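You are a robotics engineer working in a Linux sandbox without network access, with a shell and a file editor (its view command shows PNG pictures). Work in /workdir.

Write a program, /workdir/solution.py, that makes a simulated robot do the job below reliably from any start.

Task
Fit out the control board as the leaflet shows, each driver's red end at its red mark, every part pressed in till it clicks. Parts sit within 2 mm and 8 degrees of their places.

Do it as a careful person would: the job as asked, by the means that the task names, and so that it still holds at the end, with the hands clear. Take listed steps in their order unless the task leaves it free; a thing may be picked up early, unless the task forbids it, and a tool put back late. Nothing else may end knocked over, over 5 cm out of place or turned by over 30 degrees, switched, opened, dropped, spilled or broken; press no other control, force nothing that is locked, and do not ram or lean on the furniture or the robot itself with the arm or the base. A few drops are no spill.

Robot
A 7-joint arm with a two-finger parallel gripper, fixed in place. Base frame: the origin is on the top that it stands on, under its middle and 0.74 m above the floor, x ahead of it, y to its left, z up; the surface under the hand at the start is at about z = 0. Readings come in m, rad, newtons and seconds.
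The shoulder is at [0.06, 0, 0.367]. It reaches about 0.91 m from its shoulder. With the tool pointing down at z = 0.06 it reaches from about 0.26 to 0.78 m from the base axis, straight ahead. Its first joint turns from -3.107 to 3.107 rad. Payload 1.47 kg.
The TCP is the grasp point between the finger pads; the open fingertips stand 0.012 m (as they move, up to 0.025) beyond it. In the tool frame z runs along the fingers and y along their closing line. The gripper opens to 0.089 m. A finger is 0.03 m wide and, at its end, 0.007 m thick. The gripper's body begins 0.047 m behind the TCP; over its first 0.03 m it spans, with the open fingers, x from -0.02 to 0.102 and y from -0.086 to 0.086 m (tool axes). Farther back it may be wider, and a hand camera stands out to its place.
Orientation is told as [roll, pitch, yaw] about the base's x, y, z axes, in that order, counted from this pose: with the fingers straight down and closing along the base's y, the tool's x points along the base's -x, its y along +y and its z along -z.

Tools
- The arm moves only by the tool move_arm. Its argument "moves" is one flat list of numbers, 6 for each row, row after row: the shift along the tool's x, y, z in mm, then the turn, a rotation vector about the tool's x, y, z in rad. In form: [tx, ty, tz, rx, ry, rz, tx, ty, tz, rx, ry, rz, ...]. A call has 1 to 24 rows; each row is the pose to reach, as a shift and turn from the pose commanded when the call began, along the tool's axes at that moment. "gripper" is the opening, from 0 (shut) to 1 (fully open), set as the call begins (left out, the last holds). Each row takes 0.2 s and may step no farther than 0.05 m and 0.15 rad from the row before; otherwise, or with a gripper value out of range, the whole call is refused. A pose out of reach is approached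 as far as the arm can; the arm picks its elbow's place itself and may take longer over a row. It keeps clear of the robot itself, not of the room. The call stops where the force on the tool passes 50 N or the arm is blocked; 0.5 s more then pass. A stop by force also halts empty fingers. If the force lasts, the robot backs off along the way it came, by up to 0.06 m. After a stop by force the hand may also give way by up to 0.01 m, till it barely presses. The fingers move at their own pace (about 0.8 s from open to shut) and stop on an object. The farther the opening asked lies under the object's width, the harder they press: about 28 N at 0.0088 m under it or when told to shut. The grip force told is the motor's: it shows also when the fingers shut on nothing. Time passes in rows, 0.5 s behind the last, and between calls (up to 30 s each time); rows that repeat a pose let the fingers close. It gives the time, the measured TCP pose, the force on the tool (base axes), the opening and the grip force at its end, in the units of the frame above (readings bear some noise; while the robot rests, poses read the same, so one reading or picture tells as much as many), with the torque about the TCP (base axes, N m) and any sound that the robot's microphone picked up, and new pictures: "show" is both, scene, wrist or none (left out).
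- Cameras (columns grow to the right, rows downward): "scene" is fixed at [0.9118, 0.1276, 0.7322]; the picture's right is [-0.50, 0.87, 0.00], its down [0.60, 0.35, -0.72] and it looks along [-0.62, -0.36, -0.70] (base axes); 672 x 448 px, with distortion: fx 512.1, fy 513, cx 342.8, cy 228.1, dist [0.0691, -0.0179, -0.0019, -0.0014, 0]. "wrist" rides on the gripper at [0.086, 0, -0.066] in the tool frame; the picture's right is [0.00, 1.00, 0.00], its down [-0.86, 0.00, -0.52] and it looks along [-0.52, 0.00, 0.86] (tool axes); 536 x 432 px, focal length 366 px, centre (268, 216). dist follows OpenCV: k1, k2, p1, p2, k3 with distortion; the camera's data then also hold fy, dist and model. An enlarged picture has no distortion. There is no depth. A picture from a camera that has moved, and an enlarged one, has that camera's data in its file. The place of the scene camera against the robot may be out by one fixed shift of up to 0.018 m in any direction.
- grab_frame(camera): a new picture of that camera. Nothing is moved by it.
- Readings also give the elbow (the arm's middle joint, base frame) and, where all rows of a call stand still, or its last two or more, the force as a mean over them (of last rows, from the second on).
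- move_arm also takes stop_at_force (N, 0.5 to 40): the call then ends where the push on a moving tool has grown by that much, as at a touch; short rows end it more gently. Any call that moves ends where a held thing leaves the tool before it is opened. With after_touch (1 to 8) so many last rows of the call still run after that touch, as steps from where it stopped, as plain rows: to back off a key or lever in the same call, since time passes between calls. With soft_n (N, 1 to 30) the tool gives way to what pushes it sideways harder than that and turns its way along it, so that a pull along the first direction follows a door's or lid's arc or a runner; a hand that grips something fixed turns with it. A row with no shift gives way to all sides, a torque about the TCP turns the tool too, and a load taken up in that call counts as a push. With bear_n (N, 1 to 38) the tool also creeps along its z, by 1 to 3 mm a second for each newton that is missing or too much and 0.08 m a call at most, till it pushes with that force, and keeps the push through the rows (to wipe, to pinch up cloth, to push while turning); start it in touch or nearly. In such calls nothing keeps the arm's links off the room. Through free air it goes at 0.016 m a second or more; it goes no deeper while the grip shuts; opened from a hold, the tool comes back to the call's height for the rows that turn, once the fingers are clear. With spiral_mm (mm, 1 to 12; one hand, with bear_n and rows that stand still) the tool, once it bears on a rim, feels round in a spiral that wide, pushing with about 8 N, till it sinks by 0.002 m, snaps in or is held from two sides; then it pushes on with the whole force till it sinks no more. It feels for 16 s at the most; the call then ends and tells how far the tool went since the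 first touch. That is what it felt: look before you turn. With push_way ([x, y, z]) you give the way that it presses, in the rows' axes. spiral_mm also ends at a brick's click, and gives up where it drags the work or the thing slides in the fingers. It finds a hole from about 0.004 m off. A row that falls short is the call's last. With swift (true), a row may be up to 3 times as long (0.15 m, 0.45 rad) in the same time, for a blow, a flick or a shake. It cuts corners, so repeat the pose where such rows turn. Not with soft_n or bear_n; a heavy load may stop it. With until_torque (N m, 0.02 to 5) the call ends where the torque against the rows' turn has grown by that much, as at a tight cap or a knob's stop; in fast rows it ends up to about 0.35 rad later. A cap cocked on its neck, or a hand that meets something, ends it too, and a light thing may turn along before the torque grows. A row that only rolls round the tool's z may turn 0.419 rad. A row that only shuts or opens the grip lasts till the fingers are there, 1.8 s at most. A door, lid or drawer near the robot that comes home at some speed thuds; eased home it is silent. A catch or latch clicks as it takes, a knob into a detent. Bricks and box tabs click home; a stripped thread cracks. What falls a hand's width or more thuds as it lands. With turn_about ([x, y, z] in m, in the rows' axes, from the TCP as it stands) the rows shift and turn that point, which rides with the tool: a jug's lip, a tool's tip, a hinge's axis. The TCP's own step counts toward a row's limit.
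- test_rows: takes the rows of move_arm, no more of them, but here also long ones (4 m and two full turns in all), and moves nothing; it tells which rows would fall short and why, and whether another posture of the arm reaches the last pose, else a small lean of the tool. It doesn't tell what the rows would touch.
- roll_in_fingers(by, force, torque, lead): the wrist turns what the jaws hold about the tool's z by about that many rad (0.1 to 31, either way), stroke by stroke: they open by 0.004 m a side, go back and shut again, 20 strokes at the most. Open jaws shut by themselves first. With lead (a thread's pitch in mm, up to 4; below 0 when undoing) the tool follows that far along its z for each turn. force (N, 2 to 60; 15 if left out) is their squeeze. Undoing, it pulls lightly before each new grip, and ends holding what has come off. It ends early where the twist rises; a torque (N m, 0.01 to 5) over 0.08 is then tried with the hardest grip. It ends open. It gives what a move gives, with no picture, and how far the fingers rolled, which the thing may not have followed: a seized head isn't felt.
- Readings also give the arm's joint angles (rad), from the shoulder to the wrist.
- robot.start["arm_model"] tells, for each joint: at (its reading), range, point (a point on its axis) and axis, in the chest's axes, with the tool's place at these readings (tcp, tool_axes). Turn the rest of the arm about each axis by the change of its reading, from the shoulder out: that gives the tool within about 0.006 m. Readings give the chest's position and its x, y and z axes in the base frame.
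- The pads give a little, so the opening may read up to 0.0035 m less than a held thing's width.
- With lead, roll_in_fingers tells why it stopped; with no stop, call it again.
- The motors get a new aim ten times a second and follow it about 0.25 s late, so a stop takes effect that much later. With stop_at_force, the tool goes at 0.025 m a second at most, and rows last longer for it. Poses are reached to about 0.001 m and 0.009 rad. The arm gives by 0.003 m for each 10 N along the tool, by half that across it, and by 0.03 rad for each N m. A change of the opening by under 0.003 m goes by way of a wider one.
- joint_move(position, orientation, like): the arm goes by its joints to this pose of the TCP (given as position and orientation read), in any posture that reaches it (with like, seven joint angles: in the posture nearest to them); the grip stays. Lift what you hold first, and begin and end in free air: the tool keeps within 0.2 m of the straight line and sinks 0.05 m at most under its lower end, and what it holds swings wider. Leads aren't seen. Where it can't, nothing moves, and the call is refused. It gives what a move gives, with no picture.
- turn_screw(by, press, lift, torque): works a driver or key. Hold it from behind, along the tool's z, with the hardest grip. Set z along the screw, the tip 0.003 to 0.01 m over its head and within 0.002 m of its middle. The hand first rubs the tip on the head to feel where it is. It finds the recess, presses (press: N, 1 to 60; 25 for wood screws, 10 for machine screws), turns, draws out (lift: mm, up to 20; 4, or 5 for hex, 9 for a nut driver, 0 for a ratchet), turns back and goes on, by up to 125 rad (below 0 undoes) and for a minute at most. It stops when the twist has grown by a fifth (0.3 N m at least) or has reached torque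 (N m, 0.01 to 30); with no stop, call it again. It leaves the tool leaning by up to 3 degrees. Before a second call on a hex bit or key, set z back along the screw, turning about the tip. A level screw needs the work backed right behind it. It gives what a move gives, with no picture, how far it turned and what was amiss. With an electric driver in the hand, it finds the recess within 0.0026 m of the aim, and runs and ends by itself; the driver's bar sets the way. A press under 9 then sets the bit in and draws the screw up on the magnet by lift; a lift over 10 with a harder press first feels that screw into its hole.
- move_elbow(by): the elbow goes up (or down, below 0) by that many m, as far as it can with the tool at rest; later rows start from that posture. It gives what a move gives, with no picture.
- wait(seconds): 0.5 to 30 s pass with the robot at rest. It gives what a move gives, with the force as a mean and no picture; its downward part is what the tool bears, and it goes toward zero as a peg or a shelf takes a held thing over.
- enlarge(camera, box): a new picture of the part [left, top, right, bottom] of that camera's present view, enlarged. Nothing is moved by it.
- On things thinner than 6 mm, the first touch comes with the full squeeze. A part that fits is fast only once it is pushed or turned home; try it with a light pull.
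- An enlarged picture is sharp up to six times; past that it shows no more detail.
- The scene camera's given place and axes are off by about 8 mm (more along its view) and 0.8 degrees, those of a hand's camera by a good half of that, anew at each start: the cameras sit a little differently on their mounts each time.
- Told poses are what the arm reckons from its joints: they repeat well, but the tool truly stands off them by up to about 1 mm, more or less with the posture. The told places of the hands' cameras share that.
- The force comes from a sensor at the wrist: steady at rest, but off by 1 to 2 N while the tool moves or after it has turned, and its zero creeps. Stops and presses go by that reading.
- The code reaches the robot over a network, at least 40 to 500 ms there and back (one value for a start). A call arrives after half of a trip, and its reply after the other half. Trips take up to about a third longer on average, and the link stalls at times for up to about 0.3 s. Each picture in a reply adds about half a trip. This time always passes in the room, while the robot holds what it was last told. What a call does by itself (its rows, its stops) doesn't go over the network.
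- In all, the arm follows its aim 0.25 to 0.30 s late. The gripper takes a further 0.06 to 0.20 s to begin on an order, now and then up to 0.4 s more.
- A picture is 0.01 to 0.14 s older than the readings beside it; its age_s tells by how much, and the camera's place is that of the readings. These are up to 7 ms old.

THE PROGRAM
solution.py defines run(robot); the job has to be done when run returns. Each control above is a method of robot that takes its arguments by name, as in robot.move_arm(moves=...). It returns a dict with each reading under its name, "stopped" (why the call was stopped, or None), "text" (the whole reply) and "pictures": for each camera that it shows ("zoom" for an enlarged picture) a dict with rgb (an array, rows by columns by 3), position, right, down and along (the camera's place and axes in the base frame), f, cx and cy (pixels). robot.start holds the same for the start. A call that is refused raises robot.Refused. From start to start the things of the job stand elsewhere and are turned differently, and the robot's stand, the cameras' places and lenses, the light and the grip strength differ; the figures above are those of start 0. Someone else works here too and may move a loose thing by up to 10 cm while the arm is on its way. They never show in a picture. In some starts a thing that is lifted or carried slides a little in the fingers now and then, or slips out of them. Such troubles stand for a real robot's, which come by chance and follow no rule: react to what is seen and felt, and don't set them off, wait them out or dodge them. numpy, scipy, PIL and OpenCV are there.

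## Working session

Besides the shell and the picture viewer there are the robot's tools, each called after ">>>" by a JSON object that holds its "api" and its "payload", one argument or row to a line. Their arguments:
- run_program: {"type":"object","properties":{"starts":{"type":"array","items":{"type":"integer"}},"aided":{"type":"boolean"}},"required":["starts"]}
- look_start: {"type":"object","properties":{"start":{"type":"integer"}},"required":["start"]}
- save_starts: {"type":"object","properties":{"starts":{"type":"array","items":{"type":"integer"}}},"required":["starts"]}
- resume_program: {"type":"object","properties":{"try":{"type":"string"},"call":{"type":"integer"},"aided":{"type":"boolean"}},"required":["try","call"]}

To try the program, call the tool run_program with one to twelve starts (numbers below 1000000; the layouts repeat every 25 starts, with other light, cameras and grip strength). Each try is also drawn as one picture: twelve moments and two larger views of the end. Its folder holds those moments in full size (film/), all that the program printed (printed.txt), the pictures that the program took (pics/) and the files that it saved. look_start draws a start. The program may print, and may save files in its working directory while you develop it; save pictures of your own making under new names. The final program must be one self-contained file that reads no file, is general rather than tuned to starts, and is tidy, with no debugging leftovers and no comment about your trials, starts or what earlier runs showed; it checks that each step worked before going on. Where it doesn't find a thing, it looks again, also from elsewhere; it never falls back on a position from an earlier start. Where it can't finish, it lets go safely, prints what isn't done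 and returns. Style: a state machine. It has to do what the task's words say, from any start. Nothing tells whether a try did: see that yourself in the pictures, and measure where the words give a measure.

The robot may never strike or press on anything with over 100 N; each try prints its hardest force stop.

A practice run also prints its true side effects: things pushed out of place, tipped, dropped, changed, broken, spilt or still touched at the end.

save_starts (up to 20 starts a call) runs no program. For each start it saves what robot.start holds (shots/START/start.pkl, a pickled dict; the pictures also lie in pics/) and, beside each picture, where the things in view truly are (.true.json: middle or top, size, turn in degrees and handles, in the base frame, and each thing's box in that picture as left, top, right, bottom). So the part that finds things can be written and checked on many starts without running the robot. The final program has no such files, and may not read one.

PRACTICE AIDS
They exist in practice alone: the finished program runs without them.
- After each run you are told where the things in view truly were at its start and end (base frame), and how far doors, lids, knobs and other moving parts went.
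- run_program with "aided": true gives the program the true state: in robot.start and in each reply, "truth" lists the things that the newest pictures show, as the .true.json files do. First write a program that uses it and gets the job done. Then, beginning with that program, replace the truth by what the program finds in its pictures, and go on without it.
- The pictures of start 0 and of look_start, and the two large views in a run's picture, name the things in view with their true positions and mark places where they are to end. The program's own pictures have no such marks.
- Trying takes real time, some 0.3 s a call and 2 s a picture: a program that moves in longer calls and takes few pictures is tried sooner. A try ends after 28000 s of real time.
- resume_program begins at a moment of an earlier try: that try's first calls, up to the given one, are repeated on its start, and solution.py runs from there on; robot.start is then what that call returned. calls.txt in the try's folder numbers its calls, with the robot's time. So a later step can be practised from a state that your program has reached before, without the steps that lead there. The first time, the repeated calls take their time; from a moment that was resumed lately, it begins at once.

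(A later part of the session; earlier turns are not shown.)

```bash
cd /workdir && ls . src dev runs && wc -l src/* dev/*.py && cat dev/hooks.py dev/hooks2.py dev/exp3.py
```

```text
.:
__pycache__
build.sh
dev
pics
runs
shots
solution.py
src
start0
tmp

dev:
ba.py
base.py
bf.py
core0.py
ed.py
exp1.py
exp2.py
exp3.py
fitboard.py
fitdims.py
fitparts.py
hooks.py
hooks2.py
lib.py
m.py
mo.py
plantest.py
src_ctx1
src_ctx2

runs:
002_start1
004_start0
005_start0
006_start15
007_start0
008_start15
009_start0
010_start1
011_start1
012_start1

src:
10_geometry.py
20_models.py
30_vision.py
40_arm.py
50_world.py
60_sight.py
70_plan.py
80_job.py
   195 src/10_geometry.py
   234 src/20_models.py
   330 src/30_vision.py
   157 src/40_arm.py
   111 src/50_world.py
   352 src/60_sight.py
   217 src/70_plan.py
   263 src/80_job.py
    20 dev/ba.py
    47 dev/base.py
    15 dev/bf.py
    61 dev/core0.py
     7 dev/ed.py
    27 dev/exp1.py
    12 dev/exp2.py
    18 dev/exp3.py
    51 dev/fitboard.py
    69 dev/fitdims.py
    38 dev/fitparts.py
    75 dev/hooks.py
    42 dev/hooks2.py
    48 dev/lib.py
    12 dev/m.py
    16 dev/mo.py
    43 dev/plantest.py
  2460 total

# ---- development hooks (not part of the final program) ----
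import time, pickle, os
np.set_printoptions(precision=2, suppress=True, linewidth=170)
_LOG = open("log.txt", "w"); _T0 = time.time(); _N = [0]
def log(*a): print("%5.0f" % (time.time() - _T0), *a, file=_LOG, flush=True)
def pstr(T): return "(%.1f %.1f %.1f) yaw %.1f tilt %.1f" % (*T[:3, 3], heading(T[:3, 0]) / DEG, math.acos(np.clip(abs(T[2, 2]), 0, 1)) / DEG if T[2,2]<0 and False else math.acos(np.clip(T[2, 2], -1, 1)) / DEG)
def overlay(view, items, name, text=""):
    im = np.ascontiguousarray((255 * np.clip(view.rgb * (view.gains / 255), 0, 1) ** .75).astype("u1"))
    for shape, T in items:
        e = Edges(shape, T, view, 3000)
        for p in view.project(apply(T, e.points)): cv2.circle(im, tuple(int(round(v * 16)) for v in p), 10, (255, 0, 255), -1, cv2.LINE_AA, 4)
    _N[0] += 1; os.makedirs("dbg", exist_ok=True)
    cv2.putText(im, f"{_N[0]} {name} {text}", (3, 14), 0, 0.5, (255, 255, 0), 1)
    cv2.imwrite(f"dbg/{_N[0]:03d}_{name}.jpg", im[:, :, ::-1]); return _N[0]
def dump(n, view, **more):
    hid = [(t.kind.name, t.T, t.kind.shape.boxes if t.kind.name in ("hand", "stray") else None) for t in view.hiding]
    pickle.dump(dict(rgb=cv2.imencode(".png", view.rgb)[1], T=view.T, told=view.told, f=view.f, centre=view.centre, gains=view.gains, hiding=hid, **more), open(f"dbg/{n:03d}.pkl", "wb"))
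def hook(cls, name):
    def deco(fn):
        old = getattr(cls, name)
        setattr(cls, name, lambda self, *a, **k: fn(old, self, *a, **k))
    return deco
_LAST = {}
@hook(Sight, "view_of")
def _(old, self, *a, **k):
    _LAST["view"] = v = old(self, *a, **k); return v
@hook(Sight, "snap")
def _(old, self):
    _LAST["wide"] = v = old(self); return v
@hook(Sight, "settle")
def _(old, self, m, view):
    r = old(self, m, view); _LAST["match"] = (m, r); return r
@hook(Sight, "identify")
def _(old, self, wide, pixel, kinds):
    t = time.time(); part = old(self, wide, pixel, kinds)
    if kinds:
        m0, m = _LAST["match"]; v = _LAST["view"]
        n = overlay(v, [(m.kind.shape, m.T)], "id", "%s q%.2f s%.2f %s" % (m.kind.name, m.quality, m.support, "rest" if m.resting else "FREE"))
        dump(n, v, kinds=[k.name for k in kinds], middle=wide.on_level(pixel, 10), kind=m.kind.name, pose=m.T)
        log(f"  #{n} id", m.kind.name if part else "STRAY " + m.kind.name, "mid", apply(m.T, m.kind.shape.middle).round(1), "yaw %.0f tilt %.0f" % (heading(m.T[:3, 0]) / DEG, math.acos(np.clip(m.T[2, 2], -1, 1)) / DEG),
            "q %.2f s %.2f (free %.2f %.2f low %.1f)" % (m.quality, m.support, m0.quality, m0.support, m0.kind.lowest(m0.T)), "rest" if m.resting else "FREE", "d %.0f" % np.linalg.norm(m.T[:3, 3] - v.eye), "%.1fs" % (time.time() - t))
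    return part
@hook(Sight, "scan")
def _(old, self, *a, **k):
    r = old(self, *a, **k); w = self.world; v = _LAST["wide"]
    n = overlay(v, [(t.kind.shape, t.T) for t in w.things()], "scan"); dump(n, v, things=[(t.kind.name, t.T) for t in w.things()])
    log(f"#{n} scan: loose", len(w.loose), "racks", len(w.racks), "strays", len(w.strays)); return r
@hook(Sight, "find_board")
def _(old, self):
    r = old(self); w = self.world
    if r: overlay(_LAST["view"], [(BOARD.shape, w.board.T)], "board")
    log("board", r and pstr(w.board.T), "gains", self.gains); return r
@hook(Sight, "find_leaflet")
def _(old, self):
    r = old(self); w = self.world
    n = overlay(_LAST["view"], [(LEAFLET.shape, w.leaflet.T)] if r else [], "leaflet"); dump(n, _LAST["view"], board=w.board.T)
    log("leaflet", r and (pstr(w.leaflet.T), apply(w.leaflet.T @ inverse(LEAFLET_LEAN), (0, 96.5, 0)))); return r
@hook(Sight, "calibrate")
def _(old, self):
    r = old(self); log("calib", r, pstr(self.world.board.T), difference(self.correction, np.eye(4)) * [1, 1, 1, 1000, 1000, 1000]); return r
_fit = fit_edges
def fit_edges(shape, T, views, *a, **k):
    r = _fit(shape, T, views, *a, **k)
    if shape is BOARD.shape: log("   boardfit", r[0][:3, 3], "yaw %.2f" % (heading(r[0][:3, 0]) / DEG), "tilt", 1000 * r[0][2, :2], "s %.2f" % r[2])
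    if shape is LEAFLET.shape: log("   leaffit", r[0][:3, 3], "s %.2f" % r[2], np.linalg.inv(r[1])[:2, :2].trace())
    return r
_ff = find_footprints
def find_footprints(kind, *a, **k):
    r = _ff(kind, *a, **k); log("   footprints", kind.name, [round(float(s), 2) for s, _ in r[:6]]); return r
@hook(Arm, "swing")
def _(old, self, goal, joints):
    r = old(self, goal, joints)
    if not r or np.abs(self.joints - joints).max() > 0.25 or np.linalg.norm(self.force) > 4: log("   swing", r, joints, "got", self.joints, "F", self.force)
    return r

def tw(d): return "[%.2f %.2f %.2f | %.1f %.1f %.1f]" % (*d[:3], *(d[3:] / DEG))
def last_line(arm): return " ".join(l for l in arm.text.splitlines() if not l.startswith(("position", "orientation", "joint", "elbow", "chest", "ft_force", "gripper_")))[:300]
@hook(Sight, "refit")
def _(old, self, part, T, *a, **k):
    m = old(self, part, T, *a, **k)
    n = overlay(m.view, [(m.kind.shape, m.T)], "refit", "q%.2f s%.2f" % (m.quality, m.support)); dump(n, m.view, kind=m.kind.name, pose=m.T, guess=T)
    log(f"  #{n} refit", tw(difference(m.T, T)), "q %.2f s %.2f" % (m.quality, m.support), "sd", np.sqrt(np.diag(np.linalg.inv(m.weight)))[:3]); return m
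@hook(Sight, "measure_grip")
def _(old, self):
    p = self.world.held; g = p.grip; r = old(self)
    log("  grip", r, p.grip[:3, 3], "change", tw(difference(p.grip, g)), "w %.1f" % self.arm.opening); return r
@hook(Sight, "board_from_here")
def _(old, self, socket):
    r = old(self, socket); v = _LAST["view"]
    n = overlay(v, [(BOARD.shape, v.tool @ r)] if r is not None else [], "socket"); dump(n, v, board=r)
    if r is not None: log(f"  #{n} board here", tw(difference(v.tool @ r @ socket.seat, self.world.board.T @ socket.seat)))
    return r
@hook(Job, "offset")
def _(old, self):
    r = old(self); log("  OFFSET", tw(difference(r[0], pose(position=(0, 0, self.part.kind.foot)))), "tool-aim", tw(difference(self.arm.tool, self.arm.aim))); return r
@hook(Planner, "plan")
def _(old, self, part, *a, **k):
    t = time.time(); r = old(self, part, *a, **k)
    sl = lambda T: math.acos(np.clip(-T[2, 2], -1, 1)) / DEG
    log("  plan", part.kind.name, r and "w%.1f slant %.0f>%.0f final %s to %s grip %s" % (r.width, sl(r.taking.path()[2]) if r.taking else -1, sl(r.leaving.path()[2]), r.final, r.leaving.part_pose[:3, 3], inverse(r.leaving.grasp)[:3, 3]), "%.1fs" % (time.time() - t)); return r
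@hook(Arm, "note")
def _(old, self, reply):
    old(self, reply); _LAST["calls"] = _LAST.get("calls", -1) + 1
    if self.stopped or any(w in self.text for w in ("click", "thud", "sound", "crack", "snap")): log("   ! tool", self.tool[:3, 3], "F", self.force, last_line(self))
@hook(Arm, "grip")
def _(old, self, opening):
    old(self, opening); log("   fingers %.1f -> %.1f" % (opening, self.opening), "F", self.force)
_print = print
def print(*a): log("PRINT", *a); _print(*a)
def _state(name):
    @hook(Job, name)
    def _(old, self, *a):
        log("==", name.upper(), self.socket.name if self.socket else "")
        return old(self, *a)
for _n in "choose inspect plan reach grasp bring set_down align press insert release check search rake recover push_home finish replan give_up".split():
    if hasattr(Job, _n): _state(_n)

def _press(self):
    arm = self.arm; self.offset(); start = arm.aim; foot = self.part.kind.foot
    pickle.dump(dict(board=self.world.board.T, E=self.sight.correction), open("state.pkl", "wb"))
    for force in (3, 6, 10, 15, 20, 25):
        ok = arm.slide(shifted(start, -EZ * (foot + 1.5 + 0.3 * force + 1)), step=0.5, stop_at_force=force)
        log("press", force, ok, "down %.2f" % (start[2, 3] - arm.tool[2, 3]), arm.force, repr(arm.text))
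        self.offset()
        if "click" in arm.text: break
    arm.slide(shifted(arm.aim, EZ * 0.3 * max(arm.force[2] - 2, 0))); log("unloaded", arm.force)
    arm.grip(self.carry.width + SPARE); self.world.held = None
    self.withdraw()
    self.part.T = self.carry.leaving.part_pose; self.world.seated[self.socket] = self.part
    m = self.sight.refit(self.part, self.part.T, stiffness((0.7, 0.7, 2), 0.03))
    b = self.sight.board_from_here(self.socket)
    log("SEATED", tw(difference(inverse(m.view.tool @ b @ self.socket.seat) @ m.T, np.eye(4))))
    return self.choose if len(self.world.seated) < 3 else None
Job.press = _press
```

```bash
cd /workdir && cat src/10* src/20*
```

```text
import copy
import functools
import itertools
import math

import cv2
import numpy as np
from scipy.optimize import least_squares
from scipy.spatial import ConvexHull
from scipy.spatial.transform import Rotation

# ----------------------------------------------------------------------------
# Geometry. Lengths are in mm, angles in rad, poses are 4 x 4 matrices.
# ----------------------------------------------------------------------------

EX, EY, EZ = np.eye(3)
DEG = math.pi / 180


def pose(rotation=None, position=(0, 0, 0)):
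    T = np.eye(4)
    if rotation is not None:
        T[:3, :3] = rotation
    T[:3, 3] = position
    return T


def inverse(T):
    return pose(T[:3, :3].T, -T[:3, :3].T @ T[:3, 3])


def apply(T, points):
    return np.asarray(points, float) @ T[:3, :3].T + T[:3, 3]


def turn(vector):
    return cv2.Rodrigues(np.asarray(vector, float))[0]


def rotvec(R):
    return Rotation.from_matrix(R).as_rotvec()


def unit(v):
    return v / np.maximum(np.linalg.norm(v, axis=-1, keepdims=True), 1e-12)


def wrap(angle):
    return (angle + math.pi) % (2 * math.pi) - math.pi


def shifted(T, shift):
    return pose(T[:3, :3], T[:3, 3] + shift)


def nudged(T, twist):
    """T shifted by twist[:3] and turned about its own origin by twist[3:]."""
    return pose(turn(twist[3:]) @ T[:3, :3], T[:3, 3] + twist[:3])


def difference(A, B):
    """The twist that takes B to A."""
    return np.r_[A[:3, 3] - B[:3, 3], rotvec(A[:3, :3] @ B[:3, :3].T)]


def flat_pose(x, y, yaw, z=0.0):
    return pose(turn(EZ * yaw), (x, y, z))


def aligning(a, b):
    """The least turn that takes the direction a to b."""
    axis = np.cross(a, b)
    if np.linalg.norm(axis) < 1e-6:
        axis = 1e-6 * np.cross(a, np.eye(3)[np.abs(a).argmin()])
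    return turn(unit(axis) * math.acos(np.clip(a @ b, -1, 1)))


def heading(v):
    return math.atan2(v[1], v[0])


def box(material, x, y, z, bevel=0.0):
    """A box by its extents; a single number stands for a size about zero."""
    spans = [(-s / 2, s / 2) if np.isscalar(s) else s for s in (x, y, z)]
    return material, [s[0] for s in spans], [s[1] for s in spans], bevel


def span(middle, size):
    return middle - size / 2, middle + size / 2


CORNERS = np.array(list(itertools.product((0, 1), repeat=3)))


class Shape:
    """A rigid thing made of coloured boxes, with points sampled on their edges."""

    def __init__(self, boxes, spacing=1.0):
        self.boxes = boxes
        self.material = np.array([MATERIALS.index(b[0]) for b in boxes])
        self.lo = np.array([b[1] for b in boxes], float)
        self.hi = np.array([b[2] for b in boxes], float)
        self.bevel = np.array([b[3] for b in boxes], float)
        self.corners = self.lo[:, None] + CORNERS * (self.hi - self.lo)[:, None]
        self.low, self.high = self.lo.min(0), self.hi.max(0)
        self.middle = (self.low + self.high) / 2
        self.radius = np.linalg.norm(self.high - self.low) / 2
        rows = []
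        for k, axis, s, t in itertools.product(range(len(boxes)), range(3), (0, 1), (0, 1)):
            length = self.hi[k, axis] - self.lo[k, axis]
            usable = length - 2 * self.bevel[k] - 0.5
            if usable < 0.1:
                continue
            count = max(1, round(usable / spacing))
            for share in 0.5 + ((np.arange(count) + 0.5) / count - 0.5) * usable / length:
                rows.append((k, axis, s, t, share))
        self.edge_rows = rows = np.array(rows)
        self.edge_box, axis = rows[:, 0].astype(int), rows[:, 1].astype(int)
        self.along = np.eye(3)[axis]
        first, second = np.eye(3)[(axis + 1) % 3], np.eye(3)[(axis + 2) % 3]
        self.side1, self.side2 = first * (2 * rows[:, 2:3] - 1), second * (2 * rows[:, 3:4] - 1)
        self.share = first * rows[:, 2:3] + second * rows[:, 3:4] + self.along * rows[:, 4:5]
        self.edge = self.lo[self.edge_box] + self.share * (self.hi - self.lo)[self.edge_box]

    def cast(self, origin, rays, shrink=0.0):
        """For each ray: where it first meets a box (in ray lengths), the box, the face's axis."""
        inv = (1 / np.where(np.abs(rays) < 1e-9, 1e-9, rays)).astype(np.float32)
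        inset = np.minimum(shrink, 0.45 * (self.hi - self.lo))
        lo, hi = (self.lo + inset - origin).astype(np.float32), (self.hi - inset - origin).astype(np.float32)
        enter, leave = [], None
        for axis in range(3):
            a, b = inv[:, axis, None] * lo[:, axis], inv[:, axis, None] * hi[:, axis]
            enter.append(np.minimum(a, b))
            leave = np.maximum(a, b) if leave is None else np.minimum(leave, np.maximum(a, b))
        depth = np.maximum(np.maximum(enter[0], enter[1]), enter[2])
        depth[(depth > leave) | (leave < 0)] = np.inf
        hit, index = depth.argmin(1), np.arange(len(rays))
        return depth[index, hit], hit, np.argmax([e[index, hit] for e in enter], axis=0)


class Solid:
    """Oriented boxes for keeping things apart. Each box wants a berth of its own."""

    def __init__(self, middle, axes, half, berth):
        self.middle, self.axes, self.half, self.berth = middle, axes, half, berth

    @classmethod
    def of(cls, boxes, berth=0.0):
        lo, hi = (np.array([b[k] for b in boxes], float) for k in (1, 2))
        return cls((lo + hi) / 2, np.tile(np.eye(3), (len(lo), 1, 1)), (hi - lo) / 2, berth + np.zeros(len(lo)))

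    @classmethod
    def joined(cls, solids):
        return cls(*(np.concatenate(x) for x in zip(*((s.middle, s.axes, s.half, s.berth) for s in solids))))

    def at(self, T):
        return Solid(apply(T, self.middle), T[:3, :3] @ self.axes, self.half, self.berth)

    def with_berth(self, berth):
        return Solid(self.middle, self.axes, self.half, np.full(len(self.half), float(berth)))

    def near(self, point, reach):
        chosen = self.distances(point) < reach
        return Solid(self.middle[chosen], self.axes[chosen], self.half[chosen], self.berth[chosen])

    def distances(self, points):
        """From each point to each box, less the box's berth."""
        local = points @ self.axes.transpose(1, 0, 2).reshape(3, -1)
        local = local.reshape(*points.shape[:-1], -1, 3) - np.einsum("ni,nij->nj", self.middle, self.axes)
        return np.linalg.norm(np.maximum(np.abs(local) - self.half, 0), axis=-1) - self.berth

    def clearance(self, poses, other, enough=3.0):
        """For each of the poses: the room that is left between this solid, put there, and the other."""
        middle = self.middle @ poses[:, :3, :3].transpose(0, 2, 1) + poses[:, None, :3, 3]
        reach = np.linalg.norm(self.half, axis=1) + self.berth + enough
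        k, a, b = np.nonzero(other.distances(middle) < reach[:, None])
        gaps = box_gaps(middle[k, a], poses[k, :3, :3] @ self.axes[a], self.half[a],
                        other.middle[b], other.axes[b], other.half[b]) - self.berth[a] - other.berth[b]
        room = np.full(len(poses), enough)
        np.minimum.at(room, k, gaps)
        return room


def box_gaps(middle_a, axes_a, half_a, middle_b, axes_b, half_b):
    """The widest gap along any separating axis, for pairs of boxes; below 0 where they overlap."""
    R = axes_a.transpose(0, 2, 1) @ axes_b
    t, size = np.einsum("nij,ni->nj", axes_a, middle_b - middle_a), np.abs(R)
    faces_a = np.abs(t) - half_a - np.einsum("njk,nk->nj", size, half_b)
    faces_b = np.abs(np.einsum("nj,njk->nk", t, R)) - half_b - np.einsum("nj,njk->nk", half_a, size)
    i, j = [1, 2, 0], [2, 0, 1]
    edges = (np.abs(t[:, j, None] * R[:, i] - t[:, i, None] * R[:, j])
             - half_a[:, i, None] * size[:, j] - half_a[:, j, None] * size[:, i]
             - half_b[:, None, i] * size[:, :, j] - half_b[:, None, j] * size[:, :, i])
    edges = np.where(size < 0.999, edges / np.sqrt(np.maximum(1 - R ** 2, 1e-6)), -np.inf)
    return np.maximum(np.maximum(faces_a, faces_b).max(1), edges.max((1, 2)))

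# ----------------------------------------------------------------------------
# The things: their looks and measures.
# ----------------------------------------------------------------------------

# Hue and its tolerance (degrees), range of saturation, range of brightness,
# all after the picture has been balanced on the table top.
LOOKS = {
    "none": (0, 400, 9, 9, 9, 9),
    "blue": (220, 19, 0.36, 9, 0.02, 9),
    "gold": (38, 18, 0.52, 9, 0.08, 9),
    "red": (2, 14, 0.45, 9, 0.10, 9),
    "yellow": (47, 11, 0.55, 9, 0.15, 9),
    "green": (122, 23, 0.34, 9, 0.10, 9),
    "orange": (24, 12, 0.58, 9, 0.12, 9),
    "purple": (278, 28, 0.22, 9, 0.06, 9),
    "teal": (193, 13, 0.40, 9, 0.06, 9),
    "pcb": (125, 45, 0.24, 9, -9, 0.50),
    "white": (0, 400, -9, 0.25, 0.58, 9),
    "black": (0, 400, -9, 0.32, -9, 0.30),
    "metal": (0, 400, -9, 0.45, -9, 9),
    "grey": (0, 400, -9, 0.24, 0.12, 9),
    "paper": (0, 400, -9, 0.35, 0.30, 9),
    "hole": (0, 400, -9, 9, -9, 0.10),
}
MATERIALS = list(LOOKS)
LOOK_TABLE = np.array(list(LOOKS.values()), np.float32)
COLOURED = LOOK_TABLE[:, 1] < 30
GREENEST = np.array([0.07 if m in ("white", "grey", "paper") else 9 for m in LOOKS], np.float32)   # the table has 0.14
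TABLE_COLOUR = np.array([0.47, 0.50, 0.41], np.float32)
FILM = 0.02   # the thickness given to prints and labels


class Kind:
    """A sort of thing: what it looks like, and the room that it takes."""

    def __init__(self, name, boxes, solid=None, berth=0.8, spacing=1.0):
        self.name, self.shape = name, Shape(boxes, spacing)
        self.solid = Solid.of(solid or [b for b in boxes if min(np.subtract(b[2], b[1])) > 2 * FILM], berth)
        self.colours = tuple(m for m in dict.fromkeys(self.shape.material) if COLOURED[m])


class PartKind(Kind):
    """A part for the board. Its frame lies in the face that meets the socket, z up.

    handles: (number of a box of the solid, axis along which the fingers close, cost of using it).
    """

    def __init__(self, name, boxes, solid, handles, symmetric=False):
        super().__init__(name, boxes, solid, spacing=0.7)
        self.handles, self.symmetric = handles, symmetric
        self.perch = None   # a pose in which it may lie over the corner of a rack, x pointing out
        self.points = self.shape.corners.reshape(-1, 3)
        self.foot = -self.shape.low[2]   # how far it reaches into its socket
        volumes = np.prod(self.shape.hi - self.shape.lo, axis=1)
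        self.centroid = np.average((self.shape.lo + self.shape.hi) / 2, axis=0, weights=volumes)
        self.rests = []   # (pose on a level top, angle by which it may be tipped), upright first
        for down in sorted(np.unique(ConvexHull(self.points).equations[:, :3].round(3), axis=0), key=lambda n: n[2]):
            R = aligning(unit(down), -EZ)
            points, centroid = self.points @ R.T, R @ self.centroid
            floor = points[:, 2].min()
            outline = cv2.convexHull(points[points[:, 2] < floor + 0.1, :2].astype(np.float32))
            margin = cv2.pointPolygonTest(outline, tuple(centroid[:2]), True)
            if margin > 0.3 and all(R[2] @ other[2, :3] < 0.997 for other, _ in self.rests):
                self.rests.append((pose(R, (*-centroid[:2], -floor)), math.atan2(margin, centroid[2] - floor)))

    def lowest(self, T):
        return apply(T, self.points)[:, 2].min()


def driver(name, sink, pcb):
    boxes = [box(sink, 11.0, (-8.6, 5.35), (4.1, 6.0)),
             box(pcb, 15.2, (-10.15, 6.6), (2.5, 4.1), 0.15), box("red", 15.2, (6.6, 10.15), (2.5, 4.1), 0.15)]
    boxes += [box(sink, 11.0, span(-1.63 + (k - 2.5) * 2.59, 1.0), (6.0, 17.2), 0.1) for k in range(6)]
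    for x in (-6.35, 6.35):
        boxes.append(box("black", span(x, 2.5), 20.3, (0, 2.5), 0.15))
        boxes += [box("gold", span(x, 0.72), span((k - 3.5) * 2.54, 0.72), (-6.1, 0)) for k in range(8)]
    solid = [box(sink, 11.0, (-8.6, 5.35), (4.1, 17.2)), box(pcb, 15.2, 20.3, (0, 4.1)),
             box("gold", 13.4, 18.5, (-6.1, 0))]
    return PartKind(name, boxes, solid, [(0, 0, 0.0), (0, 1, 0.1), (1, 0, 0.5), (1, 1, 0.5)])


def fuse(name, colour):
    boxes = [box(colour, 18.95, 4.33, (0, 10.0), 0.4), box(colour, 18.95, 5.27, (10.0, 12.2), 0.4),
             box("metal", span(-4.62, 5.2), 0.7, (-6.5, 0)), box("metal", span(4.62, 5.2), 0.7, (-6.5, 0))]
    solid = [box(colour, 18.95, 4.6, (0, 12.2)), box("metal", 14.5, 0.7, (-6.5, 0))]
    kind = PartKind(name, boxes, solid, [(0, 0, 0.0), (0, 1, 0.0)], symmetric=True)
    flat = max(kind.rests, key=lambda rest: rest[1])[0]
    flat = flat_pose(0, 0, -heading(flat[:3, 2])) @ flat
    kind.perch = shifted(flat, -EX * apply(flat, (0, 0, 11.8))[0])
    return kind


def plug(name, poles):
    half = 1.5 + 2.54 * poles
    boxes = [box("green", 2 * half, (-8.08, 6.97), (0, 12.0), 0.6),
             box("green", (1.04 - half, half - 3.8), 5.92, (-7.45, 0), 0.3),
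             box("green", (half - 1.68, half - 0.19), (0.9, 3.1), (-7.45, 0), 0.3)]
    solid = list(boxes)
    for x in (np.arange(poles) - (poles - 1) / 2) * 5.08:
        boxes.append(box("black", span(x, 3.3), span(1.1, 4.5), (12.0, 12.0 + FILM)))
        boxes.append(box("metal", span(x, 3.2), (-8.08 - FILM, -8.08), span(7.0, 3.2)))
    return PartKind(name, boxes, solid, [(0, 0, 0.0), (0, 1, 0.0)])


def relay():
    solid = [box("orange", 29.0, 12.9, (0, 16.85), 0.45), box("metal", span(-10.0, 0.8), 6.5, (-6.1, 0)),
             box("metal", span(7.0, 6.5), 0.8, (-6.1, 0))]
    mark = box("black", span(9.5, 4.7), 7.9, (16.85, 16.85 + FILM))
    return PartKind("relay", solid + [mark], solid, [(0, 1, 0.0), (0, 0, 0.2)])


def stick():
    boxes = [box("purple", 18.0, 9.0, (0, 34.0), 1.8), box("metal", 12.0, 4.5, (-10.0, 0))]
    return PartKind("stick", boxes, boxes, [(0, 1, 0.0), (0, 0, 0.2)], symmetric=True)


AXIS_DRIVER, EXTRUDER_DRIVER = driver("axis driver", "blue", "white"), driver("extruder driver", "gold", "black")
RED_FUSE, YELLOW_FUSE = fuse("red fuse", "red"), fuse("yellow fuse", "yellow")
NARROW_PLUG, WIDE_PLUG = plug("narrow plug", 2), plug("wide plug", 4)
RELAY, STICK = relay(), stick()
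PART_KINDS = (AXIS_DRIVER, EXTRUDER_DRIVER, RED_FUSE, YELLOW_FUSE, NARROW_PLUG, WIDE_PLUG, RELAY, STICK)

# The board's frame lies on the table under its middle: x from socket X to E1, y toward the red marks.
PCB_TOP = 10.8


class Socket:
    """A place on the board: the part that it takes, and the pose that the part has in it."""

    def __init__(self, name, kind, x, y, size, material, holes):
        self.name, self.kind, top = name, kind, PCB_TOP + size[2]
        self.seat = pose(position=(x, y, top))
        self.boxes = [box(material, span(x, size[0]), span(y, size[1]), (PCB_TOP, top))]
        self.boxes += [box("hole", span(x + dx, wide), span(y + dy, deep), (top, top + FILM))
                       for dx, dy, wide, deep in holes]


def driver_socket(name, kind, x):
    return Socket(name, kind, x, 26.8, (18.1, 24.1, 8.3), "black", [(dx, 0, 2.35, 20.0) for dx in (-6.35, 6.35)])


def fuse_socket(name, kind, x):
    return Socket(name, kind, x, -5.86, (22.1, 9.25, 9.9), "black", [(0, 0, 16.0, 2.0)])


def plug_socket(name, kind, x):
    half = kind.shape.high[0]
    return Socket(name, kind, x, -35.74, (2 * half + 4.3, 11.13, 10.96), "green",
                  [(-1.39, 0, 2 * half - 3.32, 7.17), (half - 0.88, 1.8, 2.85, 3.4)])


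# In the order of the leaflet's steps.
SOCKETS = (
    driver_socket("X", AXIS_DRIVER, -58), driver_socket("Y", AXIS_DRIVER, -29), driver_socket("Z", AXIS_DRIVER, 0),
    driver_socket("E0", EXTRUDER_DRIVER, 29), driver_socket("E1", EXTRUDER_DRIVER, 58),
    fuse_socket("20 A", YELLOW_FUSE, -24), fuse_socket("10 A", RED_FUSE, -58),
    plug_socket("HOT END", NARROW_PLUG, -16), plug_socket("FAN", NARROW_PLUG, 17),
    plug_socket("24 V IN", WIDE_PLUG, -55),
    Socket("RELAY", RELAY, 55, -34.8, (31.1, 15.0, 7.9), "black", [(-10.0, 0, 2.2, 8.0), (7.0, 0, 8.0, 2.2)]),
    Socket("USB", STICK, 58, -9.72, (16.1, 8.9, 12.9), "metal", [(0, 0, 13.5, 6.0)]),
)


def board():
    def label(colour, x, y):
        return box(colour, span(x, 18.1), y, (PCB_TOP, PCB_TOP + FILM))

    rim = (0, PCB_TOP + 1.1)
    boxes = [box("pcb", 162.8, 106.8, (0, PCB_TOP)), box("black", span(16, 14), span(-5.9, 14), (0, PCB_TOP + 1.5))]
    boxes += [b for socket in SOCKETS for b in socket.boxes]
    for k, x in enumerate(range(-58, 59, 29)):
        boxes += [label("blue" if k < 3 else "yellow", x, (7.55, 14.75)),
                  box("red", span(x, 18.0), (38.85, 44.75), (PCB_TOP, PCB_TOP + 2.8))]
    boxes += [label("red", -58, (-18.36, -11.19)), label("yellow", -24, (-18.36, -11.19))]
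    for side in (-1, 1):
        boxes += [box("teal", 172, span(side * 55.7, 4.6), rim, 0.7), box("teal", span(side * 83.7, 4.6), 106.8, rim, 0.7),
                  box("teal", span(side * 97, 22), 23.8, (0, 4.3), 0.7)]
    solid = [b for b in boxes if min(np.subtract(b[2], b[1])) > 2 * FILM]
    solid += [box("metal", span(x, 7), span(48.5, 7), (0, PCB_TOP + 11)) for x in (-43.5, -14.5, 14.5, 43.5)]
    solid += [box("metal", span(x, 11), 11, (0, 8)) for x in (-99, 99)]
    solid += [box("metal", span(x, 6), span(y, 6), (0, PCB_TOP + 2.5)) for x in (-75, 75) for y in (-47, 47)]
    solid += [box("metal", span(32, 10), span(-5.9, 5), (0, PCB_TOP + 4))]
    return Kind("board", boxes, solid, spacing=1.5)


BOARD = board()
RACK_TOP = 15.0
RACK = Kind("rack", [box("grey", 160, 38, (0, RACK_TOP))], spacing=2.0)

# The leaflet's frame lies in the middle of its foot, z up its face, which leans back.
LEAFLET_LEAN = pose(turn(-EX * 26.8 * DEG))
LEAFLET = Kind("leaflet", [box("paper", 420, (0, 1), (0, 297))], [box("paper", 420, (0, 170), (0, 297))],
               berth=5.0, spacing=6.0)

# What tells a thing from above: a material, its height, the likeness granted to what cannot be seen,
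# and rectangles (weight, x, y) that add up.
FOOTPRINTS = {
    BOARD: ("teal", PCB_TOP, 0.0, [(-0.3, 200, 144), (1.3, 174, 118), (-1.15, 158, 102), (0.6, (86, 108), 24),
                                   (0.6, (-108, -86), 24)]),
    RACK: ("grey", RACK_TOP, 0.5, [(-0.6, 180, 58), (1.6, 160, 38)]),
    LEAFLET: ("paper", 0.0, 0.5, [(-0.7, 480, 40), (1.7, 420, (0, 20))]),
}

# In the base frame: the robot's own plate, foot, column and pole.
STAND = Kind("stand", [box("black", 274, (-130, 210), (67, 101)), box("grey", 220, 110, (0, 67)),
                       box("grey", 184, 184, (0, 67)), box("grey", 110, 220, (0, 67)),
                       box("white", span(60, 104), 104, (101, 330)), box("white", (-50, 10), 70, (101, 170)),
                       box("black", span(-80, 60), span(150, 60), (0, 1200))], berth=3.0, spacing=50.0)

# In the board's frame: the part of the bench that belongs to this job. The arm stays inside FENCE.
WORK_AREA = np.array([[-430, -300], [520, 300]])
FENCE = Kind("fence", [box("none", 3000, (390, 500), (0, 1500)), box("none", (610, 700), 3000, (0, 1500))], spacing=1e3)


def fingertip(opening):
    """How far the fingertips stand beyond the TCP; they swing on an arc."""
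    return 25.2 - 55 + math.sqrt(55 ** 2 - min(opening / 2 - 8.5, 36) ** 2)


@functools.lru_cache(maxsize=None)
def hand(opening, sweep=0):
    """The gripper with its camera, in the tool's frame, and the room that it takes to open by sweep more."""
    inner, tip = opening / 2, fingertip(opening)
    fingers, berths = [], []
    for side in (-1, 1):
        for x, outer, z, berth in ((30, 6, (-38, 0), 0.0), (17, 15, (-45, -6), 0.0), (26, 24, (-72, -38), 1.0),
                                   (14, 52, (-95, -53), 1.5)):
            fingers.append(box("black", x, sorted((side * inner, side * (inner + outer + sweep / 2))), np.add(z, tip)))
            berths.append(berth)
    body = [box("white", 50, 102, (-80, -46)), box("white", 76, 104, (-200, -80)), box("black", (-57, -30), 35, (-115, -75)),
            box("black", (70, 92), 28, (-84, -52)), box("black", (90, 103), 28, (-84, -59)),
            box("black", (30, 80), 14, (-128, -70))]
    return Kind("hand", fingers, fingers + body, berth=np.r_[berths, [2.5] * len(body)], spacing=100.0)
```

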